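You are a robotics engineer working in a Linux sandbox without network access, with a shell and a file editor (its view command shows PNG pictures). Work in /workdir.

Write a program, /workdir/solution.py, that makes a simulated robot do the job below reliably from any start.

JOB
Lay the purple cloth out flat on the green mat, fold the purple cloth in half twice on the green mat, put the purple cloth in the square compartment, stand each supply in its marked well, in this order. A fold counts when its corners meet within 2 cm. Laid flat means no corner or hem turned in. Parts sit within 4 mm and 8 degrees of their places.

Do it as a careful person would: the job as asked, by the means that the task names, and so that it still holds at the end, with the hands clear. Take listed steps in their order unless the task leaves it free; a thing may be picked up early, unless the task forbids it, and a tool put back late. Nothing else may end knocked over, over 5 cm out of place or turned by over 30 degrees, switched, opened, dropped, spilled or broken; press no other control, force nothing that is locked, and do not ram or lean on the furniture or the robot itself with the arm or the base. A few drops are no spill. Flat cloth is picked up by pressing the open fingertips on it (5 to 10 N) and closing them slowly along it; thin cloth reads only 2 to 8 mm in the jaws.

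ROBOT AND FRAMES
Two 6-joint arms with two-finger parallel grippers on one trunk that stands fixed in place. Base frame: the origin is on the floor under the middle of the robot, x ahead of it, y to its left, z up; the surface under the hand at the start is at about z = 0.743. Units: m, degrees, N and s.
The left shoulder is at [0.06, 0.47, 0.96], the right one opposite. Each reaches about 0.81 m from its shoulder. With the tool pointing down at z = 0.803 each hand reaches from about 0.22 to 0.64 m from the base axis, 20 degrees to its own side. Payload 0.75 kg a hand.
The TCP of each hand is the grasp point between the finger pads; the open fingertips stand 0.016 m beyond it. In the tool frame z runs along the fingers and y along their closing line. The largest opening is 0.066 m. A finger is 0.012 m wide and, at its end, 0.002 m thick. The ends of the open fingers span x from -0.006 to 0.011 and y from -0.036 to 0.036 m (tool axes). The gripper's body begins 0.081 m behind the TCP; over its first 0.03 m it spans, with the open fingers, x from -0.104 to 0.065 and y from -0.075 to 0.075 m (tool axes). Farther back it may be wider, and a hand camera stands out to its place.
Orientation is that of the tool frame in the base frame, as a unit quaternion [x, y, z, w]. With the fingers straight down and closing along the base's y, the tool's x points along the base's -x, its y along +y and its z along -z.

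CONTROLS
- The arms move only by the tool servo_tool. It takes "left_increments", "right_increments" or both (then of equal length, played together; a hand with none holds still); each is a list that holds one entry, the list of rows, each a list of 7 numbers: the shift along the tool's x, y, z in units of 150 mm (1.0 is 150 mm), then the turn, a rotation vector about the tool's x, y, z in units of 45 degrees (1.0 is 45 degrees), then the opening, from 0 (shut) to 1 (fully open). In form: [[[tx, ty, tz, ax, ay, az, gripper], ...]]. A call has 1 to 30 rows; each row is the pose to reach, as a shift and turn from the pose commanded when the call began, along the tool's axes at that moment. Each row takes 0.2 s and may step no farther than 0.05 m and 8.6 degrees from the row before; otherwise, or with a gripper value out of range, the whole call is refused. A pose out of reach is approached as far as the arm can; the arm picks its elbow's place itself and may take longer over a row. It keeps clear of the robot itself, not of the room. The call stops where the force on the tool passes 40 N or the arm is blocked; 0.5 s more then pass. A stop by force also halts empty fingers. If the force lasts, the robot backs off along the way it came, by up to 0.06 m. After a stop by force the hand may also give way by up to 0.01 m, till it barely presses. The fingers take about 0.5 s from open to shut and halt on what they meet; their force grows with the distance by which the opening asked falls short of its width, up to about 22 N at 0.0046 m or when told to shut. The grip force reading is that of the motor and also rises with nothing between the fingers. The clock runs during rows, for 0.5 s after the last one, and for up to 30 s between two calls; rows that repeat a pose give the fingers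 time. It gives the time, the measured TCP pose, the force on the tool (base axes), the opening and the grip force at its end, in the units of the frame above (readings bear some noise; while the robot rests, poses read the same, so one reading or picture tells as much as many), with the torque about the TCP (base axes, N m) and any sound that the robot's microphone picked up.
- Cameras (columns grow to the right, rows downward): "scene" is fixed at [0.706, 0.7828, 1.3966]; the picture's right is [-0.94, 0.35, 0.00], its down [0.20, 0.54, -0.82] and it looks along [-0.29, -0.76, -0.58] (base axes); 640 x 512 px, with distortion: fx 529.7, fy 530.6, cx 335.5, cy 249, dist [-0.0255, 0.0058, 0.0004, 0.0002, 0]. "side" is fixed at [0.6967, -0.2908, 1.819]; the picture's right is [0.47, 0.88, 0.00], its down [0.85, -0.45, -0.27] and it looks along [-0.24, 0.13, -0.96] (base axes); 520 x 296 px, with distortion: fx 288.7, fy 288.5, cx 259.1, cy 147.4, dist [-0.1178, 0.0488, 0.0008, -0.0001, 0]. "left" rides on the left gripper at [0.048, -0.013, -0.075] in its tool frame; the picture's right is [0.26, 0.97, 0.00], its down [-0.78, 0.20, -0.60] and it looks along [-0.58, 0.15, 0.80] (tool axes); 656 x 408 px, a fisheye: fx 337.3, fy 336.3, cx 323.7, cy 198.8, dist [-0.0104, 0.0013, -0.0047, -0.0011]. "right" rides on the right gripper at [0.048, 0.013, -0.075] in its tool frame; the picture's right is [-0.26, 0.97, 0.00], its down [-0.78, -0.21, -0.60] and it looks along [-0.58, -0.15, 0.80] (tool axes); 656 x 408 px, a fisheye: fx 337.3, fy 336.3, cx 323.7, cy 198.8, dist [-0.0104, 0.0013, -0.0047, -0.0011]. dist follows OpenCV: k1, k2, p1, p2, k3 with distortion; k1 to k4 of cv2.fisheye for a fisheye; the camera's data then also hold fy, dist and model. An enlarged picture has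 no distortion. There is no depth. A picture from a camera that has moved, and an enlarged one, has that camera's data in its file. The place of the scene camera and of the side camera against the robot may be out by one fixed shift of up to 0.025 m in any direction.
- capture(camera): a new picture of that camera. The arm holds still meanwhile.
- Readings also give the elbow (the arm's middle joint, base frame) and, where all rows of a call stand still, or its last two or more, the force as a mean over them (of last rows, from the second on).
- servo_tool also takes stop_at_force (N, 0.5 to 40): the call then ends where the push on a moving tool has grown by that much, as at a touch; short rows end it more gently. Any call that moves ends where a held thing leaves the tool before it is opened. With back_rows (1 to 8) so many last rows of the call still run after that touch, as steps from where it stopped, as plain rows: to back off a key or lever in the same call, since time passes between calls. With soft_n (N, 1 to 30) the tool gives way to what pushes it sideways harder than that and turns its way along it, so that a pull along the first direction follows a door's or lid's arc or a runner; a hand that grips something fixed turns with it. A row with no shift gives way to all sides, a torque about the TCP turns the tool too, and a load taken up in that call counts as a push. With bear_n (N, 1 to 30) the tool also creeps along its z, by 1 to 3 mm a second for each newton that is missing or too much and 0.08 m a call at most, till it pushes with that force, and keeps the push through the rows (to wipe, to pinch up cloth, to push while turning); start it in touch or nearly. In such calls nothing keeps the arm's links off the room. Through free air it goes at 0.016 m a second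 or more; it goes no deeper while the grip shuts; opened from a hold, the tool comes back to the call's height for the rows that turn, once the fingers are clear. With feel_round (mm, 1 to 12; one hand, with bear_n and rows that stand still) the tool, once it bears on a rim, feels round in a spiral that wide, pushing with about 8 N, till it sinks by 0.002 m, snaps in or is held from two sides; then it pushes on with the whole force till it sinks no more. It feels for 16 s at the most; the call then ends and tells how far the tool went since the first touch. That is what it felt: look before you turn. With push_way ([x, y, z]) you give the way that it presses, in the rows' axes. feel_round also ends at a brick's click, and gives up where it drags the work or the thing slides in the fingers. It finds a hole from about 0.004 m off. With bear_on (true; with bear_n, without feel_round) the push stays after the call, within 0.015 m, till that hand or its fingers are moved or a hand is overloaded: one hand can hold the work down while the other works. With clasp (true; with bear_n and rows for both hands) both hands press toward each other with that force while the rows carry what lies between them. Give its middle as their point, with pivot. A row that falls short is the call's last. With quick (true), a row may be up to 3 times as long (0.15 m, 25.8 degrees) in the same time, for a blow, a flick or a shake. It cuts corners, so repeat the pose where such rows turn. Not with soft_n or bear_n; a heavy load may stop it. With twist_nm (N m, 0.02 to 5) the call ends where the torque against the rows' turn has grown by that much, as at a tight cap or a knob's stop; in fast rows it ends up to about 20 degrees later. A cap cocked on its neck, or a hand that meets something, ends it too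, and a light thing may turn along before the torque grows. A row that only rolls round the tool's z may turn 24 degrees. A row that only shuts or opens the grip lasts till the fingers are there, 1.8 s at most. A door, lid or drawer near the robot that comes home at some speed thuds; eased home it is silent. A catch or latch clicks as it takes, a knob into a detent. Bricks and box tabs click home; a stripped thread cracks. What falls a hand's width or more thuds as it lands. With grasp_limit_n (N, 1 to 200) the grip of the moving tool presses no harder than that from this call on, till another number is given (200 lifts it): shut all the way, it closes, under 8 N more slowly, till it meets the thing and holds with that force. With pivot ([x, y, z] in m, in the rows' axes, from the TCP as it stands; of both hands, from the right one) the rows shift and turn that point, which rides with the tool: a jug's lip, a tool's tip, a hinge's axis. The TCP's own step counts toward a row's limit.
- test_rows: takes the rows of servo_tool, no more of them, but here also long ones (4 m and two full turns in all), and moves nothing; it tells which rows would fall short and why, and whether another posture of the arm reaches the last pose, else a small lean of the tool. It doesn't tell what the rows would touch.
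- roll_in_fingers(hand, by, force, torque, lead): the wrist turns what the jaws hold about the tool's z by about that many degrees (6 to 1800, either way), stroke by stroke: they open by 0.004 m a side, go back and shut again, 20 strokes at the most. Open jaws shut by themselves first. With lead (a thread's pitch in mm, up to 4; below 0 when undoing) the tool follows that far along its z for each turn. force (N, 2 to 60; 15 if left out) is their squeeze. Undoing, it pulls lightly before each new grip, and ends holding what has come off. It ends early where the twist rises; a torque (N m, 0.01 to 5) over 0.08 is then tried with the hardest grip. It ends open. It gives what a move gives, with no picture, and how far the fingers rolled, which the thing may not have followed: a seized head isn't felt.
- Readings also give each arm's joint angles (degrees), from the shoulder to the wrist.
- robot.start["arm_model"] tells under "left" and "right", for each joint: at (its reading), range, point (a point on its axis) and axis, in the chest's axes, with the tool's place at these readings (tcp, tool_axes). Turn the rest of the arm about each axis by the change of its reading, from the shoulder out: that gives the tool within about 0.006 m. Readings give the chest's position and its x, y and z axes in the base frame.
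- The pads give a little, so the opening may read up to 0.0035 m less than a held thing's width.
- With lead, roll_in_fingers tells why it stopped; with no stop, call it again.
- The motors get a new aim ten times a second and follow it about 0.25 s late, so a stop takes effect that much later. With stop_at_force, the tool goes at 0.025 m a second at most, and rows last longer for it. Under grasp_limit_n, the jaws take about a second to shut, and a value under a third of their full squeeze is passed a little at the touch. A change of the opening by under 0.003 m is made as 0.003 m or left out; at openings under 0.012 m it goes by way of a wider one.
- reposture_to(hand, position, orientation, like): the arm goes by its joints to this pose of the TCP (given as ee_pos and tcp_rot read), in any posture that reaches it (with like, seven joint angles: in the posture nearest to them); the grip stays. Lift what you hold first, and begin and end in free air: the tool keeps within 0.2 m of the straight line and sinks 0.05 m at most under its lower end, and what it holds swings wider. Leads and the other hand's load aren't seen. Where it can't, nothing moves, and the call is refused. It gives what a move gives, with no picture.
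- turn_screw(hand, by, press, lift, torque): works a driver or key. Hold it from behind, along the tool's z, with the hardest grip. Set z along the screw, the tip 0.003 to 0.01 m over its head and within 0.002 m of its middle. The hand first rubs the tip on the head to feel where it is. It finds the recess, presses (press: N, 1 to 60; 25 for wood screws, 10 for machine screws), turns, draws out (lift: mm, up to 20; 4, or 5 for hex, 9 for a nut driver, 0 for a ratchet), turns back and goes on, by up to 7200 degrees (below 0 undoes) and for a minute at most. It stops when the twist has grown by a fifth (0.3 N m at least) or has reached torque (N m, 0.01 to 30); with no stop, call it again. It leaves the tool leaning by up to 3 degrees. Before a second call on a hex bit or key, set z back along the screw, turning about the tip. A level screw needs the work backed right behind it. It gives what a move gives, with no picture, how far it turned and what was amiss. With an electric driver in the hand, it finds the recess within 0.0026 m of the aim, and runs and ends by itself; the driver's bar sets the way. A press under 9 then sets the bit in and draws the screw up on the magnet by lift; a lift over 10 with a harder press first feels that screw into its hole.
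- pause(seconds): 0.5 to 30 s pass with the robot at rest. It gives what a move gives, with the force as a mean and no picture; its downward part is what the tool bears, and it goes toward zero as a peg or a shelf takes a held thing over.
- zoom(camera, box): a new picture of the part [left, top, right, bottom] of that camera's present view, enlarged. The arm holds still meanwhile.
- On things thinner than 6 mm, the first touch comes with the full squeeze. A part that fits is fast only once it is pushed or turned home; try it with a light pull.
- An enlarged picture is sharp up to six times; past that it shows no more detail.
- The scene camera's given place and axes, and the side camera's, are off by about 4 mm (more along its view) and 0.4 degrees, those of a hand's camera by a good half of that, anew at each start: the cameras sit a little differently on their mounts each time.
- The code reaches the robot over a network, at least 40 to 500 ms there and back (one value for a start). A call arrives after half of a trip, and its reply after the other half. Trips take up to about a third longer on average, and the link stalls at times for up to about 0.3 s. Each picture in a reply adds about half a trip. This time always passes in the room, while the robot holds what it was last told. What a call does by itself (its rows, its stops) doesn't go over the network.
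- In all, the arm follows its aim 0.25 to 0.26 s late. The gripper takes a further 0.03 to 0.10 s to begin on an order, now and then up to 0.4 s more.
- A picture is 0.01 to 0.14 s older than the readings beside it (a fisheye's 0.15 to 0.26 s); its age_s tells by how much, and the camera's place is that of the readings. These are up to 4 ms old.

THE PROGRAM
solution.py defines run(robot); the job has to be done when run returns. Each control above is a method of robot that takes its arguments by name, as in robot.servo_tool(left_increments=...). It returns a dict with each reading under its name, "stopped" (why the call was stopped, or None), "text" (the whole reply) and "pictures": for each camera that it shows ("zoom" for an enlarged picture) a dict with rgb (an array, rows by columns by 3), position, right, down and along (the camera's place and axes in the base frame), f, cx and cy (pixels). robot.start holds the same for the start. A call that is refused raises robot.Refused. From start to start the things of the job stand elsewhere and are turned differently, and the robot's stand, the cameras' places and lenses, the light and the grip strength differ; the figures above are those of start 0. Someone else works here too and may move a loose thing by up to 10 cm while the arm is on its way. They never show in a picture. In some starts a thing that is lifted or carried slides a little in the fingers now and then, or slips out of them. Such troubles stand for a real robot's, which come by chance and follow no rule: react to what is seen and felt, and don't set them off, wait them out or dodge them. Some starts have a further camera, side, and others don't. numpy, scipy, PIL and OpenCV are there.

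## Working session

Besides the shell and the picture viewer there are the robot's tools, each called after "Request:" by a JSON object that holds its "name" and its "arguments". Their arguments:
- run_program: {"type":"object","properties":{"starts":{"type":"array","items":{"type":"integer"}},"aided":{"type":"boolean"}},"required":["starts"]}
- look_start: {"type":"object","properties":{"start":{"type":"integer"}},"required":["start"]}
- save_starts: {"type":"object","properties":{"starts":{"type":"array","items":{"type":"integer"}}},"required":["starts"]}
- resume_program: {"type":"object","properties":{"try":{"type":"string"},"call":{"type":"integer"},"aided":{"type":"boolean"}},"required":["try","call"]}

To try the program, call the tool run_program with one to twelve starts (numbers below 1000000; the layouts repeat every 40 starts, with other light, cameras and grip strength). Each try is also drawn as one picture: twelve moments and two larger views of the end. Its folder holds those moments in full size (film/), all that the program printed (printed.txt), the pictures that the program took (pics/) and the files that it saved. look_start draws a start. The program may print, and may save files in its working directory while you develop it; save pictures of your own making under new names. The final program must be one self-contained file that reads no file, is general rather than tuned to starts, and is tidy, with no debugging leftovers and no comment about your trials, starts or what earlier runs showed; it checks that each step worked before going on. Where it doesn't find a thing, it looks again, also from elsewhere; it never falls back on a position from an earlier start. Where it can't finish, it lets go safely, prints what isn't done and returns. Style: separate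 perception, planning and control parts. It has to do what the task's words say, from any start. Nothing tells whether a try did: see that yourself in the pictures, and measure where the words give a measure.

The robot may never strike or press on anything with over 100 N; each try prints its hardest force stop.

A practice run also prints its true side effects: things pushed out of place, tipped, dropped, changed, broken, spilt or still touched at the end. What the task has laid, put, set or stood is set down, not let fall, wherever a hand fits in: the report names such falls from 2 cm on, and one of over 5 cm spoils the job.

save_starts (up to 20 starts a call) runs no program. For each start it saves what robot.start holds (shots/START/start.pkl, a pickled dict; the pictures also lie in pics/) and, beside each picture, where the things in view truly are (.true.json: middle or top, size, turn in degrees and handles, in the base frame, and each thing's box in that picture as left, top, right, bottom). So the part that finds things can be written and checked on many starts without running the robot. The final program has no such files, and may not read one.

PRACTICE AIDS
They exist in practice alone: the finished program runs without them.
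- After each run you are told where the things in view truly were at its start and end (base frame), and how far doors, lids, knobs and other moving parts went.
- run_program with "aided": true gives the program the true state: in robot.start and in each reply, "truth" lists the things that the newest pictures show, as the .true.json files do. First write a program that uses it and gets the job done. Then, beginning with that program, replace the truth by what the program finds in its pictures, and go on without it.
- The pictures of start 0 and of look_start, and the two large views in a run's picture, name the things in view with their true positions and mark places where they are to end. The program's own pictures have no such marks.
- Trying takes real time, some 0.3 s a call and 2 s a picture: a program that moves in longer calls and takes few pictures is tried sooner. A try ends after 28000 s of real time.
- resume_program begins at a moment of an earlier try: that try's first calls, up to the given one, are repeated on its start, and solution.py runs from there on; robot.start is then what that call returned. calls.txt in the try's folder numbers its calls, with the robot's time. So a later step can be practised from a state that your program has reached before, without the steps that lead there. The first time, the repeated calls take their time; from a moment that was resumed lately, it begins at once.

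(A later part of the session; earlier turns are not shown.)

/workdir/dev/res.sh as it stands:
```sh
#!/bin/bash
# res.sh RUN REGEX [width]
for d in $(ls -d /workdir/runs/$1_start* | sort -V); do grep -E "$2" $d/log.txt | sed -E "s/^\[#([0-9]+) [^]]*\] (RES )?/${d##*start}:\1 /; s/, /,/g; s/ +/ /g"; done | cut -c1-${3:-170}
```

```bash
cd /workdir/dev; ./res.sh 035 "RES (cams|pinch|hanging|draped|released|fold|slid|left over|turned|dragged|boxed|SETBACK)" 170
```

```text
160:20 cams ['scene','side']
160:98 slid 4 [-8. -8. 8.] [1,-4,3]
160:101 left over 4 [-6,-13] [320,310,323,338]
160:107 slid 4 [-8. -9. 5.] [-1,-2,3]
160:110 left over 4 [-5,-7] [318,297,316,342]
160:145 pinch (0.045,8.0,False) [2.5,2.5] [[147,164],[-154,163],[-150,-174],[153,-170]]
160:149 hanging [2.5,2.5] [[31,157,-149],[-6,161,-160],[-8,-172,-150],[24,-175,-140]]
160:151 draped [[-3,0,1,11],[0,-3,1,9]]
160:157 fold1 [337,168,337,166]
160:158 released [[-3,-1,1,11],[0,-3,1,9]]
160:164 slid -90 [-6. -9. 4.] [2,-1,3]
160:167 left over 40 [1,6] [299,166,291,164]
160:172 slid 40 [4. 4. 6.] [0,5,3]
160:175 left over 40 [2,2] [301,169,302,166]
160:180 slid 40 [-6. -4. 3.] [-2,2,3]
160:183 left over 31 [-5,0] [261,174,301,164]
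160:188 slid 31 [-9. -7. 2.] [-1,0,4]
160:191 left over 24 [-6,-4] [239,180,293,164]
160:192 turned [[5,-5,1,12],[1,0,1,10]]
160:192 SETBACK the cloth could not be pinched up for folding ['fold_in_half']
160:302 pinch (0.045,8.0,False) [2.5,2.7] [[149,163],[-149,167],[-150,-166],[149,-169]]
160:306 hanging [2.5,2.7] [[23,158,-145],[-1,163,-158],[-8,-164,-151],[20,-172,-143]]
160:308 draped [[-3,-5,1,15],[16,-15,1,2]]
160:314 fold1 [337,169,336,167]
160:315 released [[-2,-5,1,15],[16,-15,1,2]]
160:322 slid -90 [-7. -7. 2.] [1,-2,6]
160:325 left over 19 [-5,9] [275,167,335,167]
160:330 slid 19 [5. 7. 4.] [-2,4,3]
160:333 left over 18 [-1,9] [286,167,338,169]
160:338 slid 18 [5. 6. 7.] [-2,6,5]
160:341 left over 16 [-4,4] [273,171,337,172]
160:346 slid 16 [4. 7. 8.] [-2,6,3]
160:349 left over 14 [-5,0] [260,176,339,172]
160:350 turned [[17,2,1,12],[20,7,1,3]]
160:367 pinch (0.046,13.0,True) [3.8,3.4] [[87,129],[88,142],[10,-154],[-11,-173]]
160:371 pinch lifted [3.8,3.2] [[68,133],[49,154],[25,-156],[-1,-171]]
160:374 hanging [3.6,3.2] [[48,133,-23],[37,163,-34],[29,-50,-191],[34,-167,-12]]
160:376 draped [[7,-25,19,33],[-181,-106,1,17]]
160:381 fold2 [316,257,316,257]
160:382 released [[24,-33,1,23],[-167,-110,1,1]]
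161:20 cams ['scene','side']
161:109 pinch (0.045,8.0,False) [2.7,2.7] [[152,160],[-145,174],[-156,-161],[152,-176]]
161:113 hanging [2.7,2.7] [[15,163,-150],[9,170,-153],[0,-164,-156],[14,-172,-150]]
161:115 draped [[7,-7,2,6],[1,-7,1,3]]
161:121 fold1 [329,170,342,168]
161:122 released [[6,-8,3,6],[1,-8,1,3]]
161:128 slid -91 [9. 8. 4.] [2,-1,2]
161:131 left over -22 [5,-5] [169,303,168,332]
161:137 slid -22 [-2. -3. 2.] [1,0,2]
161:140 left over -18 [2,-6] [172,287,168,335]
161:145 slid -18 [-7. -8. 1.] [-1,0,6]
161:148 left over -18 [1,-6] [172,285,169,336]
161:154 slid -18 [-5. -8. 1.] [-2,-1,2]
161:157 left over -18 [1,-6] [173,285,168,338]
161:158 turned [[8,-8,3,6],[4,-7,1,3]]
161:173 pinch (0.046,8.0,True) [2.3,2.0] [[137,-50],[151,-42],[-101,-119],[-108,-122]]
161:177 pinch lifted [2.3,2.0] [[118,-64],[143,-50],[-101,-112],[-107,-113]]
161:180 hanging [2.3,1.6] [[20,-96,-106],[11,22,-181],[-85,39,-180],[-15,-37,-177]]
161:182 draped [[-104,-83,1,1],[60,66,1,1]]
161:186 fold2 [278,203,278,203]
161:187 released [[-106,-83,1,1],[58,66,1,1]]
161:195 slid 108 [5. 8. 7.] [0,7,3]
161:198 left over 3 [1,5] [199,281,199,281]
161:199 slid [[-81,-112,1,1],[39,79,1,1]]
161:209 dragged [[16,-121,22,1],[6,21,5,43]]
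161:221 boxed [[15,29,3,40],[16,-119,22,7]]
161:241 SETBACK the thread bobbin is out of reach ['stow_supply','take_supply']
161:259 SETBACK the thread bobbin could not be made out ['stow_supply','take_supply']
161:277 SETBACK the thread bobbin could not be made out ['stow_supply','take_supply']
161:291 SETBACK the thread bobbin is out of reach ['stow_supply','take_supply']
161:305 SETBACK the thread bobbin is out of reach ['stow_supply','take_supply']
161:390 SETBACK the ribbon roll would not go into its well ['stow_supply','stand_in_well']
162:20 cams ['scene','side']
162:93 pinch (0.045,8.0,False) [2.4,2.4] [[152,160],[-151,172],[-153,-165],[151,-174]]
162:97 hanging [2.4,2.4] [[24,159,-146],[-16,169,-155],[-5,-166,-155],[22,-171,-149]]
162:99 draped [[-2,-7,7,11],[0,-5,1,4]]
162:103 fold1 [336,168,341,169]
162:104 released [[-1,-6,7,10],[1,-5,1,4]]
162:109 slid -90 [3. 3. 4.] [2,0,2]
162:112 left over -39 [3,-6] [171,277,167,303]
162:118 slid -39 [-6. -7. 1.] [0,0,6]
162:121 left over -38 [0,-6] [170,285,167,304]
162:127 slid -38 [-4. -5. 1.] [0,-1,3]
162:130 left over -37 [-1,-5] [170,288,167,303]
162:135 slid -37 [-6. -4. 2.] [-1,0,2]
162:138 left over -32 [-4,-9] [171,274,166,300]
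162:139 turned [[5,-9,7,6],[4,-5,1,3]]
162:149 pinch (0.046,13.0,False) [6.8,0.4] [[164,7],[172,12],[-48,-132],[-52,-136]]
162:172 pinch (0.046,16.0,True) [2.0,2.2] [[139,-33],[164,-10],[-57,-133],[-62,-137]]
162:176 pinch lifted [2.0,2.2] [[117,-44],[152,-11],[-53,-112],[-55,-115]]
162:179 hanging [2.0,2.2] [[17,-93,-110],[26,123,-188],[-29,49,-191],[-16,-4,-163]]
162:181 draped [[65,30,1,6],[56,90,1,2]]
162:186 fold2 [275,199,275,199]
162:187 released [[67,30,1,6],[56,90,1,2]]
162:195 slid 125 [3. 6. 6.] [-3,4,3]
162:198 left over 26 [-9,-10] [192,271,192,271]
162:202 slid 26 [-6. -5. 2.] [1,0,5]
162:205 left over 26 [-9,-10] [193,271,193,271]
162:211 slid 26 [-5. -3. 4.] [1,-1,4]
162:214 left over 25 [-9,-10] [194,271,194,271]
162:218 slid 25 [-5. -5. 1.] [1,0,4]
162:221 left over 25 [-9,-9] [194,271,194,271]
162:222 slid [[58,35,1,5],[38,97,1,2]]
162:231 dragged 199 [[19,114,11],[-22,-80,22],[-10,-55,17],[14,22,20]]
162:242 boxed [[11,28,25,33],[8,93,12,16]]
162:260 SETBACK the thread bobbin is out of reach ['stow_supply','take_supply']
162:272 SETBACK the thread bobbin is out of reach ['stow_supply','take_supply']
163:20 cams ['scene','side']
164:20 cams ['scene','side']
164:107 pinch (0.045,8.0,False) [2.7,2.0] [[153,165],[-150,165],[-154,-169],[145,-164]]
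164:111 hanging [2.7,2.0] [[22,166,-146],[-13,164,-149],[-13,-169,-157],[23,-161,-145]]
164:113 draped [[4,1,1,15],[0,10,1,14]]
164:119 fold1 [336,166,342,168]
164:120 released [[4,1,1,15],[0,10,1,14]]
164:126 slid -89 [7. 8. 2.] [1,0,2]
164:129 left over -29 [2,0] [169,298,164,312]
164:135 slid -29 [6. 6. 6.] [1,1,2]
164:138 left over -10 [2,-5] [171,275,164,318]
164:143 slid -10 [ -8. -10. 2.] [0,1,3]
164:146 left over -9 [1,-4] [173,272,165,323]
164:152 slid -9 [-6. -7. 2.] [1,0,3]
164:155 left over -9 [1,-3] [172,272,166,324]
164:156 turned [[6,0,1,16],[-7,8,1,15]]
164:172 pinch (0.046,8.0,True) [8.2,2.7] [[123,-91],[131,-81],[-122,-102],[-113,-96]]
164:176 pinch lifted [8.2,2.7] [[106,-102],[125,-82],[-125,-85],[-115,-80]]
164:179 hanging [8.5,2.7] [[2,-116,-105],[11,13,-177],[-77,26,-177],[-48,-28,-166]]
164:181 draped [[72,101,1,1],[48,98,12,1]]
164:185 fold2 [285,198,285,198]
164:186 released [[73,101,1,1],[48,98,12,1]]
164:194 slid 110 [-6. -2. 6.] [-1,7,5]
164:197 left over -3 [-1,6] [205,282,205,282]
164:198 slid [[8,112,1,1],[21,105,12,1]]
164:208 dragged [[-1,82,6,20],[21,50,27,24]]
164:219 boxed [[-2,83,9,20],[22,51,26,24]]
165:20 cams ['scene','side']
165:179 pinch (0.045,8.0,False) [2.6,2.7] [[160,152],[-139,184],[-162,-148],[136,-179]]
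165:183 hanging [2.6,2.6] [[-8,153,-145],[-15,172,-153],[-17,-157,-154],[26,-166,-153]]
165:185 draped [[2,-9,1,1],[15,-19,1,9]]
165:191 fold1 [333,169,344,167]
165:192 released [[2,-9,1,1],[17,-19,1,9]]
165:198 slid -92 [6. 6. 7.] [3,0,1]
165:201 left over -27 [13,-2] [176,273,167,315]
165:206 slid -27 [ 1. -2. 5.] [3,-2,2]
165:209 left over -23 [8,2] [183,249,171,331]
165:215 slid -23 [ 5. 3. 10.] [3,-2,2]
165:218 left over -22 [7,6] [185,247,172,339]
165:222 slid -22 [6. 5. 6.] [2,-2,2]
165:225 left over -22 [6,6] [194,325,194,325]
165:226 turned [[3,-9,1,1],[25,-3,1,7]]
165:238 pinch (0.046,13.0,False) [3.3,1.9] [[132,-47],[143,-44],[-67,-98],[-75,-122]]
165:242 pinch lifted [3.3,1.9] [[112,-51],[123,-48],[-63,-80],[-73,-102]]
165:245 hanging [3.1,1.9] [[-21,-77,-107],[10,-17,-181],[-17,16,-170],[-39,1,-178]]
165:247 draped 98 [[56,42,6],[-36,9,3],[-2,-32,9],[-17,-20,1]]
165:253 fold2 [195,213,192,165]
165:254 released 99 [[57,42,4],[-37,9,3],[-2,-32,9],[-17,-19,1]]
165:264 slid 72 [3. 6. 7.] [1,7,4]
165:267 left over -1 [-2,3] [140,206,225,194]
165:268 slid 103 [[69,20,6],[-34,20,3],[-14,-30,8],[-23,-10,1]]
165:280 dragged 77 [[44,-12,4],[-22,27,12],[-11,-14,13],[-12,-1,3]]
165:293 boxed 73 [[42,-11,4],[-21,26,8],[-10,-15,13],[-11,-2,3]]
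166:20 cams ['scene','side']
166:91 pinch (0.045,8.0,False) [2.5,2.5] [[146,164],[-157,171],[-158,-158],[146,-173]]
166:95 hanging [2.5,2.5] [[14,151,-154],[-3,173,-161],[-10,-157,-163],[18,-182,-130]]
166:97 draped [[3,-20,1,4],[-27,-26,1,1]]
166:103 fold1 [336,167,355,166]
166:104 released [[3,-20,1,4],[-28,-25,1,1]]
166:109 slid -92 [9. 8. 8.] [3,0,2]
166:112 left over -29 [4,9] [174,353,165,318]
166:118 slid -29 [6. 6. 1.] [-1,0,2]
166:121 left over -11 [-2,3] [176,348,167,306]
166:126 slid -11 [-8. -8. 2.] [0,2,4]
166:129 left over -10 [-2,5] [176,352,168,300]
166:135 slid -10 [4. 7. 7.] [-2,5,2]
166:138 left over -6 [-2,4] [177,355,169,295]
166:139 turned [[8,-20,1,4],[-28,-24,1,1]]
166:155 pinch (0.046,13.0,True) [2.3,2.8] [[133,-66],[165,-53],[-135,-98],[-158,-73]]
166:159 pinch lifted [2.3,2.8] [[103,-68],[134,-55],[-100,-100],[-123,-76]]
166:162 hanging [2.3,2.8] [[30,-77,-122],[26,-64,-160],[10,-81,-156],[-10,-70,-167]]
166:164 draped 38 [[21,6,11],[-13,-9,3],[-4,7,8],[-4,-3,2]]
166:169 fold2 [160,170,172,168]
166:170 released 38 [[21,6,11],[-13,-10,3],[-5,7,8],[-4,-4,1]]
166:178 slid 81 [4. 7. 7.] [-3,7,3]
166:181 left over 1 [2,3] [167,161,177,167]
166:182 slid 38 [[22,2,11],[-14,-8,3],[-3,8,8],[-4,-2,1]]
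166:193 dragged 39 [[23,6,13],[-12,-11,6],[-4,6,11],[-6,-2,3]]
166:207 boxed 38 [[22,6,11],[-12,-11,5],[-3,7,8],[-6,-3,3]]
166:390 SETBACK the foam ball is out of reach ['stow_supply','take_supply']
166:398 SETBACK the foam ball is out of reach ['stow_supply','take_supply']
166:406 SETBACK the foam ball is out of reach ['stow_supply','take_supply']
166:414 SETBACK the foam ball is out of reach ['stow_supply','take_supply']
166:422 SETBACK the foam ball is out of reach ['stow_supply','take_supply']
166:430 SETBACK the foam ball is out of reach ['stow_supply','take_supply']
166:438 SETBACK the foam ball is out of reach ['stow_supply','take_supply']
166:446 SETBACK the foam ball is out of reach ['stow_supply','take_supply']
166:454 SETBACK the foam ball is out of reach ['stow_supply','take_supply']
166:462 SETBACK the foam ball is out of reach ['stow_supply','take_supply']
166:470 SETBACK the foam ball is out of reach ['stow_supply','take_supply']
166:478 SETBACK the foam ball is out of reach ['stow_supply','take_supply']
167:20 cams ['scene','side']
167:96 pinch (0.045,8.0,False) [2.2,2.6] [[142,170],[-160,165],[-146,-171],[157,-166]]
167:100 hanging [2.2,2.6] [[27,158,-148],[-6,170,-155],[-7,-166,-157],[10,-170,-149]]
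167:102 draped [[8,-9,1,3],[-1,-6,1,1]]
167:106 fold1 [333,167,344,169]
167:107 released [[9,-10,1,3],[-1,-6,1,1]]
167:113 slid -91 [9. 8. 4.] [3,0,1]
167:116 left over -40 [-5,4] [172,339,168,291]
167:121 slid -40 [4. 5. 7.] [1,3,1]
167:124 left over -18 [-6,2] [176,331,171,260]
167:129 slid -18 [-7. -8. 2.] [-1,1,1]
167:132 left over -15 [-6,2] [180,338,170,253]
167:137 slid -15 [-8. -8. 2.] [-1,1,4]
167:140 left over -15 [-6,2] [196,322,196,322]
167:141 turned [[13,-4,1,3],[0,-5,1,1]]
167:158 pinch (0.046,8.0,True) [0.0,9.6] [[156,-46],[164,-32],[-122,-114],[-128,-115]]
167:173 pinch (0.046,16.0,False) [3.0,8.5] [[157,-50],[166,-37],[-127,-102],[-131,-101]]
167:177 pinch lifted [3.0,8.5] [[146,-61],[157,-48],[-101,-92],[-104,-92]]
167:180 hanging [3.0,8.5] [[23,-109,-131],[-20,-54,-178],[-17,99,-178],[-16,-59,-151]]
167:182 draped [[-59,155,5,2],[12,61,1,1]]
167:186 fold2 [302,165,215,206]
167:187 released [[-59,155,4,2],[11,61,1,1]]
167:195 slid 109 [5. 7. 2.] [1,5,3]
167:198 left over 10 [-3,5] [196,285,161,236]
167:203 slid 10 [7. 7. 7.] [1,5,4]
167:206 left over 3 [-4,0] [189,266,162,253]
167:207 slid [[-74,139,3,1],[0,62,1,1]]
167:217 dragged [[-40,112,4,22],[-13,21,33,5]]
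167:229 boxed [[-44,113,10,22],[-10,18,21,3]]
168:20 cams ['scene','side']
168:144 pinch (0.045,8.0,False) [2.7,2.6] [[148,170],[-152,166],[-146,-165],[155,-164]]
168:148 hanging [2.7,2.4] [[4,164,-146],[-7,165,-155],[-10,-163,-153],[31,-167,-143]]
168:150 draped [[3,0,1,2],[6,-9,9,17]]
168:156 fold1 [334,164,337,170]
168:157 released [[3,0,1,2],[7,-9,9,17]]
168:163 slid -90 [-8. -8. 2.] [-1,0,4]
168:166 left over 38 [3,3] [305,164,283,166]
168:171 slid 38 [-8. -7. 1.] [-2,1,3]
168:174 left over 37 [2,0] [314,167,288,168]
168:179 slid 37 [-9. -8. 2.] [-1,0,3]
168:182 left over 33 [-2,-3] [292,168,294,168]
168:187 slid 33 [-7. -7. 2.] [-1,0,2]
168:190 left over 23 [0,-3] [276,167,275,168]
168:191 turned [[6,-1,3,3],[11,2,9,16]]
168:191 SETBACK the cloth could not be pinched up for folding ['fold_in_half']
168:319 slid 5 [-8. -8. 9.] [-2,-1,2]
168:322 left over 4 [-15,-10] [312,305,328,329]
168:327 slid 4 [-8. -9. 9.] [-1,0,2]
168:330 left over 3 [-8,-6] [307,288,322,326]
168:336 slid 3 [-8. -8. 2.] [-1,-1,5]
168:339 left over 3 [-8,-6] [307,288,323,326]
168:345 slid 3 [-8. -8. 2.] [-2,0,2]
168:348 left over 3 [-7,-4] [308,283,318,327]
169:20 cams ['scene','side']
169:107 pinch (0.045,8.0,False) [2.8,2.8] [[151,162],[-150,165],[-156,-167],[146,-165]]
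169:111 hanging [2.8,2.4] [[11,164,-150],[-15,159,-150],[-19,-168,-155],[21,-160,-148]]
169:113 draped [[13,12,1,15],[1,7,2,2]]
169:117 fold1 [338,167,337,169]
169:118 released [[13,11,1,15],[1,7,2,2]]
169:123 slid -90 [4. 4. 2.] [1,0,3]
169:126 left over 7 [1,-3] [338,166,322,169]
169:131 slid 7 [-6. -6. 3.] [0,-1,2]
169:134 left over 7 [0,-3] [337,167,324,168]
169:139 slid 7 [-5. -7. 3.] [1,-1,2]
169:142 left over 6 [0,-3] [336,168,324,168]
169:147 slid 6 [-5. -6. 3.] [0,-1,2]
169:150 left over 5 [1,-2] [336,168,321,168]
169:151 turned [[-8,14,1,15],[-7,2,2,2]]
169:166 pinch (0.046,13.0,True) [3.8,3.2] [[81,157],[69,144],[53,-178],[47,-167]]
169:170 pinch lifted [3.8,3.2] [[68,159],[41,151],[57,-169],[47,-160]]
169:173 hanging [3.8,3.2] [[44,164,-55],[14,149,-54],[76,-140,1],[65,-137,-3]]
169:176 draped [[15,13,5,23],[-11,10,2,4]]
169:186 fold2 [340,96,332,87]
169:187 released [[15,10,4,22],[-10,11,1,3]]
169:197 slid 89 [2. 6. 8.] [-4,5,4]
169:200 left over 4 [-4,3] [83,338,107,337]
169:201 slid [[-9,11,1,3],[15,9,4,23]]
169:211 dragged 135 [[9,-55,29],[-7,-68,7],[-15,56,21],[12,66,8]]
169:224 boxed 133 [[9,-54,29],[-8,-66,7],[-16,56,16],[14,64,6]]
171:20 cams ['scene','side']
171:121 slid -4 [-6. -8. 1.] [-2,-2,4]
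171:124 left over -4 [-13,5] [327,332,328,314]
171:128 slid -4 [-6. -7. 2.] [-3,2,2]
171:131 left over -4 [-13,5] [327,332,329,314]
171:137 slid -4 [-8. -8. 2.] [-1,1,3]
171:140 left over -4 [-10,3] [327,325,326,308]
171:145 slid -4 [-8. -8. 2.] [0,0,8]
171:148 left over -4 [-10,3] [327,325,326,308]
171:228 slid -1 [-7. -8. 2.] [-2,-1,2]
171:231 left over -1 [-18,4] [327,323,338,331]
171:236 slid -1 [-8. -7. 1.] [-1,-2,3]
171:239 left over -1 [-15,3] [326,318,336,324]
171:244 slid -1 [ -8. -10. 2.] [0,0,7]
171:247 left over -1 [-15,3] [326,318,336,324]
171:253 slid -1 [-9. -8. 1.] [-1,-3,5]
171:256 left over -1 [-15,3] [326,319,336,323]
171:290 slid 2 [-9. -8. 10.] [-4,3,2]
171:293 left over 1 [-14,-2] [320,310,336,323]
171:298 slid 1 [-8. -8. 2.] [-3,0,2]
171:301 left over 1 [-8,-1] [319,301,334,318]
171:308 slid 1 [-7. -8. 1.] [3,0,13]
171:311 left over 1 [-8,-1] [319,301,334,318]
171:317 slid 1 [-7. -8. 3.] [-2,0,2]
171:320 left over 1 [-8,-1] [319,301,334,318]
171:356 slid -2 [ 5. 10. 10.] [-7,5,2]
171:359 left over -2 [-11,7] [328,329,329,319]
171:364 slid -2 [0. 2. 2.] [-3,2,2]
171:367 left over -2 [-7,2] [328,327,326,308]
171:401 slid 2 [-8. -8. 6.] [-4,-1,2]
171:404 left over 1 [-15,-5] [323,310,335,327]
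171:409 slid 1 [-5. -4. 6.] [-2,2,2]
171:412 left over 1 [-10,-3] [321,296,334,321]
171:416 slid 1 [-8. -8. 2.] [-2,0,3]
171:419 left over 1 [-10,-2] [321,296,334,321]
171:423 slid 1 [-8. -9. 5.] [-2,2,2]
171:426 left over 1 [-8,-1] [320,291,333,320]
171:462 slid 0 [-9. -8. 3.] [-4,3,2]
171:465 left over 0 [-17,8] [326,316,334,311]
171:471 slid 0 [-7. -8. 1.] [0,-1,7]
171:474 left over 0 [-17,8] [326,317,334,310]
171:479 slid 0 [-8. -7. 3.] [-2,-1,3]
171:482 left over 0 [-11,5] [324,308,330,297]
171:488 slid 0 [-8. -8. 4.] [-1,2,2]
171:491 left over 1 [-7,3] [323,306,328,285]
177:20 cams ['scene','side']
177:173 pinch (0.045,8.0,False) [2.6,2.6] [[155,167],[-148,170],[-157,-166],[148,-170]]
177:177 hanging [2.6,2.6] [[-5,167,-143],[-7,162,-156],[-2,-171,-156],[1,-166,-149]]
177:179 draped [[-8,6,1,4],[4,6,6,5]]
177:185 fold1 [335,166,341,164]
177:186 released [[-7,5,1,4],[4,6,6,5]]
177:191 slid -91 [10. 7. 8.] [3,-1,1]
177:194 left over -16 [0,-1] [169,318,166,316]
177:199 slid -16 [ 2. -0. 4.] [0,-1,1]
177:202 left over -10 [-2,0] [168,310,165,306]
177:208 slid -10 [-5. -5. 3.] [-2,0,1]
177:211 left over -8 [-3,-1] [168,309,165,305]
177:216 slid -8 [-7. -8. 1.] [0,2,7]
177:219 left over -8 [-3,-1] [168,311,165,306]
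177:220 turned [[-9,4,1,4],[3,7,6,5]]
177:231 pinch (0.046,13.0,False) [3.8,10.2] [[150,-75],[148,-81],[-149,-86],[-143,-89]]
177:235 pinch lifted [3.5,9.9] [[139,-80],[141,-81],[-134,-73],[-128,-76]]
177:238 hanging [3.5,9.9] [[-11,-89,-140],[-14,-30,-180],[-37,3,-180],[-8,-46,-159]]
177:240 draped 115 [[23,57,1],[-42,-29,1],[-14,-52,1],[33,22,13]]
177:244 fold2 [175,206,199,185]
177:245 released 114 [[22,58,1],[-41,-28,1],[-12,-51,1],[32,21,12]]
177:252 slid 87 [5. 7. 4.] [-3,5,4]
177:255 left over 0 [-2,2] [197,175,199,188]
177:256 slid 106 [[23,54,1],[-44,-26,1],[-14,-46,1],[34,20,8]]
177:265 dragged 132 [[42,56,7],[-41,-19,14],[-31,-53,20],[30,16,14]]
177:276 boxed 135 [[46,56,4],[-41,-19,15],[-32,-53,21],[27,15,13]]
177:432 SETBACK the foam ball is out of reach ['stow_supply','take_supply']
177:440 SETBACK the foam ball is out of reach ['stow_supply','take_supply']
177:448 SETBACK the foam ball is out of reach ['stow_supply','take_supply']
177:456 SETBACK the foam ball is out of reach ['stow_supply','take_supply']
177:464 SETBACK the foam ball is out of reach ['stow_supply','take_supply']
177:472 SETBACK the foam ball is out of reach ['stow_supply','take_supply']
177:480 SETBACK the foam ball is out of reach ['stow_supply','take_supply']
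177:488 SETBACK the foam ball is out of reach ['stow_supply','take_supply']
177:494 SETBACK the foam ball is out of reach ['stow_supply','take_supply']
177:500 SETBACK the foam ball is out of reach ['stow_supply','take_supply']
177:506 SETBACK the foam ball is out of reach ['stow_supply','take_supply']
177:514 SETBACK the foam ball is out of reach ['stow_supply','take_supply']
```

```bash
cd /workdir/dev; ls ../runs/035_start161 | grep d_ | head -40; ls ../runs/035_start169 | grep d_ | head -40; cat src/75_cloth_moves.py src/77_cloth_steps.py
```

```text
d_022_heap.png
d_039_skew.png
d_055_hem.png
d_074_smooth0.png
d_089_smooth1.png
d_098_flat.png
d_109_pinch.png
d_113_hang.png
d_121_F1.png
d_131_slid.png
d_140_slid.png
d_148_slid.png
d_157_slid.png
d_171_pinchleft.png
d_172_pinchright.png
d_173_pinch.png
d_175_pinchleft.png
d_176_pinchright.png
d_177_pinch.png
d_180_hang.png
d_186_F2.png
d_188_F2s.png
d_198_slid.png
d_212_rel.png
d_220_box.png
d_222_boxs.png
d_224_boxh.png
d_226_boxh.png
d_022_heap.png
d_037_skew.png
d_057_hem.png
d_075_smooth0.png
d_091_smooth1.png
d_099_flat.png
d_107_pinch.png
d_111_hang.png
d_117_F1.png
d_126_slid.png
d_134_slid.png
d_142_slid.png
d_150_slid.png
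d_164_pinchleft.png
d_165_pinchright.png
d_166_pinch.png
d_168_pinchleft.png
d_169_pinchright.png
d_170_pinch.png
d_173_hang.png
d_186_F2.png
d_188_F2s.png
d_200_slid.png
d_214_rel.png
d_223_box.png
d_225_boxs.png
d_227_boxh.png
d_229_boxh.png
# ======================================================================================
# Control: handling the cloth
# ======================================================================================

PRESS_FORCE = 10.0
GATHERED_GAP = 0.008
TAUT_FORCE = 3.5
FINGER_STEP = {1: 0.0007, 4: 0.002}
PINCH_OPENING = 0.045


def survey(rig, centre, half=MAT_HALF + 0.04, hands=HANDS, z=MAT_Z + 0.002):
    """The cloth's silhouette round a place; without the overhead camera the hands' cameras help out."""
    views = [rig.look_at(camera, at_height(box_corners(centre, half), MAT_Z)) for camera in rig.fixed]
    if "side" not in rig.fixed:
        aside = 0.16 + 0.10 * (len(hands) - 1)
        rig.go({h: [rig.arms[h].reaching(centre + [-0.03, aside * SIDE[h], 0.36], -90 * SIDE[h])] for h in hands},
               opening=FULL_OPENING, rest=True)
        views += [rig.look(h) for h in hands]
    shape = Silhouette(views, centre, z=z)
    if not shape.found:
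        raise Setback("the purple cloth was not found")
    return shape


def travel(rig, holds, **options):
    """Pass through a list of holds in free air."""
    holds = [reachable(rig.arms, hold) for hold in holds]
    rig.go({h: [hold[h] for hold in holds] for h in holds[0]}, **options)


def touch(rig, hold, force):
    """Come to rest just above the poses, then press the fingertips on the table."""
    rig.settle(reachable(rig.arms, moved(hold, UP * 0.012)), 0.002, 2)
    rig.follow({h: [shifted(t, UP * 0.004), shifted(t, rig.give(h, -UP * force * 0.7))] for h, t in hold.items()})
    say("  first force", [rig.force(h).round(1) for h in hold])  #D
    for _ in range(4):
        excess = {h: rig.force(h)[2] - force for h in hold}
        shifts = {h: rig.give(h, UP * np.clip(0.8 * f, -7, 5)) for h, f in excess.items() if not -1.5 < f < 7}
        if not shifts:
            break
        rig.push(shifts)
    say("  force", err(rig, hold), [rig.force(h).round(1) for h in hold], "level", [round(float(rig.tips(h)[2, 1]) * 57.3, 1) for h in hold])  #D


def stroke(rig, courses, widths):
    """Move the jaws through the widths while the pressing hands go through the matching poses."""
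    rig.work({h: [twist_between(poses[0], t) for t in poses[1:]] for h, poses in courses.items()}, widths[1:])


def nip_edge(rig, nips, shape):
    """Check the cloth's edge from close by and nip it; gives the hold, or None if the cloth is no longer there."""
    widths = np.linspace(max(nip.bite for nip in nips.values()) + 0.008, GATHERED_GAP, 7)
    hover = {h: astride(nip, widths[0], FINGER_STEP[nip.layers]) for h, nip in nips.items()}
    travel(rig, [moved(hover, UP * 0.09), moved(hover, UP * 0.035)], opening=widths[0], rest=True)
    aimed = {}
    for h, nip in nips.items():
        view = rig.look(h)
        if not shape.agrees_with(view, nip.tips[:3, 3]):
            say("RES DISAGREE", h)  #D
            return None
        offset = edge_offset(view, nip.tips[:3, 3] + UP * 0.002 * nip.layers, nip.way)
        say("  edge", h, offset and mm(offset))  #D
        aimed[h] = nip._replace(tips=shifted(nip.tips, nip.way * np.clip(offset or 0.0, -0.015, 0.015 / nip.layers ** 3)))
    courses = {h: [astride(nip, w, FINGER_STEP[nip.layers]) for w in widths] for h, nip in aimed.items()}
    touch(rig, {h: poses[0] for h, poses in courses.items()}, PRESS_FORCE)
    stroke(rig, courses, widths)
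    rig.push({h: [nip.way * 0.003 + rig.give(h, UP * PRESS_FORCE * ease) for ease in (0.3, 0.5, 0.7, 1.0)]
              for h, nip in nips.items()}, [GATHERED_GAP, 0.0])
    return closed(aimed)


def release(rig, hold, outward, room=0.034):
    """Open the jaws with the inner fingers nearly still, then rise outward, which tips the flaps over."""
    rig.grip(hold, 0.009)
    course = ((0.15, 0.0), (0.3, 0.0), (0.44, 0.001), (0.62, 0.005), (0.82, 0.014), (1.0, 0.045))
    holds = [reachable(rig.arms, {h: shifted(t, outward[h] * room * out - t[:3, 2] * up) for h, t in hold.items()})
             for out, up in course]
    rig.follow({h: [step[h] for step in holds] for h in hold}, np.linspace(0.009, room, 4)[1:])


def let_go(rig, hold, outward, opening=0.026):
    """Open the jaws while moving on just above the table, so that the flaps in them are laid outward."""
    holds = [reachable(rig.arms, moved(hold, outward * d)) for d in (0.004, 0.008, 0.013, 0.022, 0.036)]
    rig.follow({h: [step[h] for step in holds] for h in hold}, np.array([0.3, 0.6, 1.0]) * opening)


def put_back(rig, hold, nips):
    """Give up a hold where it was taken."""
    back = {h: shifted(t, UP * 0.007 - nips[h].way * 0.004) for h, t in hold.items()}
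    travel(rig, [back], pace=0.02)
    release(rig, back, {h: -nips[h].way for h in hold})


def pick_up(rig, nips, shape, least_gap=EMPTY_GAP):
    """A hold with cloth in every hand, which is lifted a little; or else None, with the hands parked."""
    hold = nips and nip_edge(rig, nips, shape)
    if not hold:
        park(rig)
        return None
    travel(rig, [moved(hold, UP * 0.04)], opening=0.0, pace=0.014)
    nipped(rig, nips)  #D
    if all(rig.gap(h) > least_gap for h in hold):
        return hold
    put_back(rig, hold, nips)
    park(rig)
    return None


def sweep(rig, spots, beyond=0.012):
    """Pin the cloth inside each spot with one fingertip and stroke it flat with the other."""
    for nips in sweep_turns(rig.arms, spots):
        widths = np.linspace(0.003, min(max(nip.bite for nip in nips.values()) + beyond, 0.064), 8)
        rises = np.minimum(widths / 20, 0.001)
        courses = {h: [shifted(astride(nip, w, -rise), UP * rise / 2) for w, rise in zip(widths, rises)]
                   for h, nip in nips.items()}
        first, last = ({h: poses[k] for h, poses in courses.items()} for k in (0, -1))
        travel(rig, [moved(first, UP * 0.08), moved(first, UP * 0.012)], opening=widths[0], rest=True)
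        touch(rig, first, 7.0)
        stroke(rig, courses, widths)
        park(rig, list(nips))


def tension(rig):
    line = unit(rig.place("left") - rig.place("right"))
    return line @ (rig.force("right") - rig.force("left")) / 2


def stretch(rig, hold, widest=0.36):
    """Draw the hands apart until the cloth between them is just taut; gives the width gained."""
    extra = 0.0
    while tension(rig) < TAUT_FORCE and length(line_of(hold)) + extra < widest and holding(rig, hold):
        extra += 0.016
        travel(rig, [widened(hold, extra)])
    say("RES  taut", round(length(line_of(hold)) + extra, 3), round(tension(rig), 1), [rig.gap(h) for h in hold])  #D
    return min(extra - np.clip(0.002 * (tension(rig) - 1.5), 0.0, 0.02), widest - length(line_of(hold)))


def trail(rig, hand, mat):
    """Let the cloth hang from one hand, then draw it along the mat so that its lowest corner trails."""
    arm, side = rig.arms[hand], SIDE[hand]
    near, far = max(mat[0] - 0.17, 0.27), min(mat[0] + 0.19, 0.63)
    places = [at_height(rig.place(hand), max(rig.place(hand)[2] - MAT_Z, 0.10)), at_height(mat, 0.46),
              [near, mat[1] - 0.02 - 0.17 * side, 0.48], [near + 0.05, mat[1] + 0.02 * side, 0.32],
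              [far - 0.02, mat[1] + 0.17 * side, 0.035], [far, mat[1] + 0.18 * side, 0.008]]
    poses = [arm.reaching(np.add(place, UP * MAT_Z), -50 * side) for place in places]
    rig.go({hand: poses})
    let_go(rig, {hand: poses[-1]}, heading(35 * side))
    park(rig)


def spread(rig, hold, yaws, mat, aside):
    """Let the cloth hang taut between the hands and draw it down on the mat toward the robot."""
    drop, way = CLOTH_SIDE - FLAP, heading(180.0)
    last = work_centre(mat) + [FLAP - CLOTH_SIDE / 2, aside, 0.006]
    run = min(drop + 0.11, FARTHEST_HANG - last[0])
    start, first = middle_of(hold) + UP * 0.08, last - way * run + UP * (drop + 0.04)
    extra = max(0.23 - length(line_of(hold)), 0.0)
    rise = [widened(squared_up(rig.arms, hold, yaws, start + share * (first - start) + UP * lift, share), share * extra)
            for share, lift in ((0.5, 0.12), (1.0, 0.0))]
    travel(rig, [moved(hold, UP * 0.08)] + rise)
    end = moved(widened(rise[-1], stretch(rig, rise[-1])), last - first)
    travel(rig, draping(end, way, drop, run))
    say("laid", err(rig, end), round(tension(rig), 1), [rig.gap(h) for h in hold])  #D
    let_go(rig, end, way)
    park(rig)


def iron(rig, shape, centre):
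    """Press on two corners with shut fingers and drag the open cloth to a place, which also smooths it."""
    corners, inset = shape.quadrangle(), 0.02
    away = -1.0 if shape.centre[0] > centre[0] - 0.002 else 1.0
    starts = {}
    for h, (own, opposite, other) in zip(HANDS, ((0, 3, 1), (1, 2, 0)) if away < 0 else ((3, 0, 2), (2, 1, 3))):
        inward = unit(corners[opposite] - corners[own])
        edge = shape.entry(corners[own] + inset * unit(corners[other] - corners[own]), inward)
        starts[h] = at_height(edge + 0.012 * inward, MAT_Z)
    x = np.mean([start[0] for start in starts.values()])
    x += away * max(away * (centre[0] - x) + CLOTH_SIDE / 2 - 0.01, 0.018)
    width = max(length(starts["left"] - starts["right"]) + 0.002, CLOTH_SIDE - 2 * inset + 0.008)
    shifts = {h: np.array([x, centre[1] + SIDE[h] * width / 2, MAT_Z]) - starts[h] for h in HANDS}
    hold = {}
    for h, arm in rig.arms.items():
        for back in np.arange(0.0, 0.2, 0.005):
            place = starts[h] + shifts[h] + [-away * back, 0.0, 0.0]
            tips = arm.reaching(place, None if away > 0 else -10 * SIDE[h])
            hold[h] = shifted(tips, -shifts[h])
            if length(tips[:3, 3] - place) < 0.001:
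                break
    hold = reachable(rig.arms, hold)
    travel(rig, [moved(hold, UP * 0.08), moved(hold, UP * 0.012)], opening=0.0, rest=True)
    touch(rig, hold, 5.0)
    rig.push({h: np.outer(np.linspace(0, 1, 7)[1:], shifts[h]) for h in HANDS})
    park(rig)


def slide(rig, shape, goal, swing):
    """Press on the cloth's middle with the right hand's open fingers and slide it to a place, turning it."""
    course = sliding_course(rig.arms["right"], at_height(shape.centre, MAT_Z + 0.002), at_height(goal, MAT_Z + 0.002), swing)
    hold = {"right": course[0]}
    travel(rig, [moved(hold, UP * 0.08), moved(hold, UP * 0.02)], opening=0.06, rest=True)
    touch(rig, hold, 7.0)
    sink = UP * (rig.place("right")[2] - course[0][2, 3]) + rig.give("right", -UP * 7.0)
    rig.follow({"right": [shifted(tips, sink) for tips in course[1:]]})
    say("RES slid", round(swing), rig.force("right").round(), mm(rig.place("right") - at_height(goal, MAT_Z)))  #D
    park(rig, ["right"])


def pinch(rig, hold, opening, force):
    """Press the open fingertips on the cloth and close them along it, which raises a ridge between the jaws."""
    touch(rig, hold, force)
    rig.grip(hold, np.linspace(opening - 0.004, 0.010, 10))
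    rig.push({h: [rig.give(h, UP * force * ease) for ease in (0.3, 0.6, 1.0)] for h in hold}, 0.0)


def unpinch(rig, hold, opening):
    """Smooth the ridge out again by opening the fingers on the cloth."""
    rig.push({h: [rig.give(h, -UP * 6.0)] * 10 for h in hold}, np.linspace(0.008, opening + 0.006, 10))
    park(rig)


def hang_and_lay(rig, hold, crease):
    """Lift the cloth by the ends of its new crease until the halves hang together, and draw it down on the mat."""
    way, end = heading(180.0), placed(hold, crease, wrap(90 - bearing(line_of(hold))))
    course = [rolled(rig.arms, moved(end, UP * up - way * back), 0.0, roll)
              for back, up, roll in ((0.24, 0.175, 0), (0.22, 0.15, 0), (0.13, 0.11, 8), (0.045, 0.035, 20), (0.0, 0.0, 20))]
    travel(rig, [rolled(rig.arms, moved(hold, UP * 0.18), 0.0, 0.0), course[0]], pace=0.03)
    rig.pause(1.0)
    hanging(rig, hold)  #D
    if not holding(rig, hold):
        raise Setback("the cloth slipped from the fingers")
    travel(rig, course[1:], pace=0.03, rest=True)
    stacked(rig, "draped", way)  #D
    leaving = ((0.012, 0.002, 0.0), (0.02, 0.006, 0.002), (0.028, 0.012, 0.008), (0.034, 0.02, 0.02), (0.034, 0.03, 0.05))
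    rig.follow({h: [shifted(t, UP * (up + width / 2 * abs(t[2, 1])) + way * out) for width, out, up in leaving]
                for h, t in course[-1].items()}, [width for width, _, _ in leaving])
    park(rig)


def drag_into(rig, hold, compartment, flap):
    """Draw the folded cloth by its crease over the compartment's wall and lay it on the floor."""
    tips, way = hold["right"], -compartment[:3, 1]
    wall, end = (compartment[:3, 3] + way * reach for reach in (-COMPARTMENT_HALF, COMPARTMENT_HALF - flap - 0.012))
    places = [at_height(wall - way * 0.03, RIM_Z + 0.016), at_height(wall + way * 0.03, RIM_Z + 0.016),
              end - way * 0.06 + UP * 0.016, end + UP * 0.01]
    holds = [{"right": pose(place, tips[:3, :3])} for place in places]
    travel(rig, holds, pace=0.02, rest=True)
    stacked(rig, "dragged", way)  #D
    release(rig, holds[-1], {"right": way}, 0.02)
    closeup(rig, compartment[:3, 3], "rel", 0.08)  #D
    sweep(rig, [(end + way * flap + UP * 0.003, -way, flap + 0.03)], beyond=-0.008)
# ======================================================================================
# Control: the cloth's steps of the job
# ======================================================================================


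def fetch_heap(rig, mat, bite):
    """Bring the cloth from beside the mat onto it."""
    centre = mat + [0.08, 0.35, 0.0]
    shape = survey(rig, centre, 0.24, ["left"], MAT_Z)
    angles = shape.angles(0.02)
    for index in sorted(shape.tips(), key=lambda k: angles[k] / 2000 + 0.3 * shape.outline[k, 1]
                        - length(shape.outline[k] - shape.centre)):
        nips = single_nip(rig.arms, shape, index, bite, ["left"], TABLE_Z)
        if nips:
            break
    draw(shape, closed(nips), "heap")  #D
    if not pick_up(rig, nips, shape):
        return False
    rig.go({"left": [rig.arms["left"].reaching(at_height(shape.centre + [0.02, -0.05], MAT_Z + 0.44))]})
    trail(rig, "left", mat)
    return True


def smooth_out(rig, shape, mat, slack):
    """Sweep and drag the open cloth in turn while that promises to get it flat; gives its last silhouette."""
    for count in range(4):
        draw(shape, {}, "smooth%d" % count, [s[0] for s in rough_spots(shape, (0, 1) if count == 0 else ())])  #D
        if count % 2:
            iron(rig, shape, work_centre(mat))
        else:
            sweep(rig, rough_spots(shape, (0, 1) if count == 0 else ()))
        shape = survey(rig, mat)
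        say("RES   smoothed", count, mm(shape.faults()), mm(shape.sides()), "open", SPY.truth["purple cloth"]["lies_open"], mm(SPY.truth["purple cloth"]["top_z"] - MAT_Z), mm(true_corners()[:, 2] - MAT_Z))  #D
        tucked = shape.faults()[0].max() > (0.0135 if count else 0.018) + slack or (count and shape.sides().min() < 0.305)
        if is_flat(shape, slack + 0.001 * bool(count)) or tucked:
            break
    return shape


def position(rig, shape, mat, goal, swing, play):
    """Slide the cloth to a place and turn it by so many degrees, to within the play; gives its new silhouette."""
    wanted = skew_of(shape.quadrangle()) + swing
    for _ in range(4):
        if abs(swing) < 4 and (np.abs(shape.centre - goal[:2]) < play).all():
            break
        slide(rig, shape, goal, swing)
        shape = survey(rig, mat)
        swing = wrap(wanted - skew_of(shape.quadrangle()), 90.0)
        say("RES left over", round(swing), mm(shape.centre - goal[:2]), mm(shape.sides())); draw(shape, {}, "slid")  #D
    return shape


def lay_flat(rig, mat):
    last_move, last_area, misses = "trail", 0.0, 0
    for count in range(24):
        shape, slack = survey(rig, mat), 0.001 * max(count - 8, 0)
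        report("RES %d after %s: area %.2f" % (count, last_move, shape.area / CLOTH_SIDE ** 2))  #D
        if shape.area > 0.8 * CLOTH_SIDE ** 2: say("RES   faults", mm(shape.faults()), mm(shape.sides()))  #D
        if is_open(shape) and not misses:
            shape = smooth_out(rig, shape, mat, slack)
            if is_flat(shape, slack + 0.001) and not is_on_mat(shape, mat):
                shape = position(rig, shape, mat, work_centre(mat), -skew_of(shape.quadrangle()), 0.008)
            if is_flat(shape, slack + 0.001):
                draw(shape, {}, "flat")  #D
                return shape
        bite = NIP_BITE + 0.008 * (misses // 2 % 3)
        plans = ((move, spots, double_nip(rig.arms, shape, spots, bite))
                 for move, spots in unfolding_moves(shape, last_move, last_area, bite - 0.004)[misses // 2:])
        move, spots, (nips, yaws) = next((plan for plan in plans if plan[2]), ("trail", None, (None, None)))
        nips = nips or next(filter(None, (single_nip(rig.arms, shape, k, bite) for k in farthest_pair(shape))), None)
        draw(shape, closed(nips), move)  #D
        hold = pick_up(rig, nips, shape)
        if not hold:
            misses += 1
            continue
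        last_move, last_area, misses = move, shape.area, 0
        if yaws:
            overhang = abs(max(spots, key=lambda spot: shape.along(*spot)[1])[1])
            spread(rig, hold, yaws, mat, 0.0 if move == "hem" else -0.012 - 0.4 * overhang)
        else:
            trail(rig, *hold, mat)
    raise Setback("the cloth could not be laid flat")


def fold_in_half(rig, shape, mat, centre, layers):
    """Fold the cloth along a crease from its left to its right edge and lay it round `centre`; gives its silhouette."""
    for attempt in range(5):
        hold = crease_ends(rig.arms, shape.quadrangle())
        if hold is None:
            break
        opening, force, in_turn = (PINCH_OPENING, 8.0, False) if layers == 1 else VARIANT["pinches"][attempt]
        travel(rig, [moved(hold, UP * 0.09), moved(hold, UP * 0.03)], opening=opening, rest=True)
        if all(shape.agrees_with(rig.look(h), tips[:3, 3]) for h, tips in hold.items()):
            for hands in (("left",), ("right",)) if in_turn else (HANDS,):
                pinch(rig, {h: hold[h] for h in hands}, opening, force)
            if gathered(rig, hold, (opening, force, in_turn), layers):
                hold = widened(hold, 0.003)
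                travel(rig, [rolled(rig.arms, moved(hold, UP * 0.06), 0.0, 0.0)], pace=0.02)
                if layers > 1: gathered(rig, hold, "lifted", layers)  #D
                hang_and_lay(rig, hold, centre + [FLAP - CLOTH_SIDE / 4, 0.0, 0.004 + 0.003 * layers])
                return survey(rig, mat)
            unpinch(rig, hold, opening)
        else:
            park(rig)
        shape = survey(rig, mat)
    raise Setback("the cloth could not be pinched up for folding")


def stow_cloth(rig, shape, mat):
    """Turn the folded cloth's crease to the compartment and draw it in; gives its silhouette there."""
    swing = 90.0
    for _ in range(5):
        compartment = survey_case(rig, mat) @ pose(COMPARTMENT)
        before = np.clip(carry(compartment, [0.0, 0.255, 0.0])[:2], mat[:2] - MAT_HALF + 0.1, mat[:2] + MAT_HALF - 0.1)
        swing += bearing(compartment[:3, 0]) - skew_of(shape.quadrangle())
        shape, swing = position(rig, shape, mat, before, swing, [0.01, 0.025]), 0.0
        stacked(rig, "slid", heading(-90.0))  #D
        near, far = at_height(shape.quadrangle()[1:3], MAT_Z)
        options = nip_options(rig.arms["right"], (near + far) / 2, np.cross(UP, unit(far - near)), VARIANT["bite"], layers=4)
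        hold = pick_up(rig, options and {"right": options[0][1]}, shape)
        if hold:
            drag_into(rig, hold, compartment, VARIANT["bite"] - 0.004)
            return survey(rig, compartment[:3, 3], 0.16, ["right"])
        shape = survey(rig, mat)
    raise Setback("the folded cloth could not be picked up")
```

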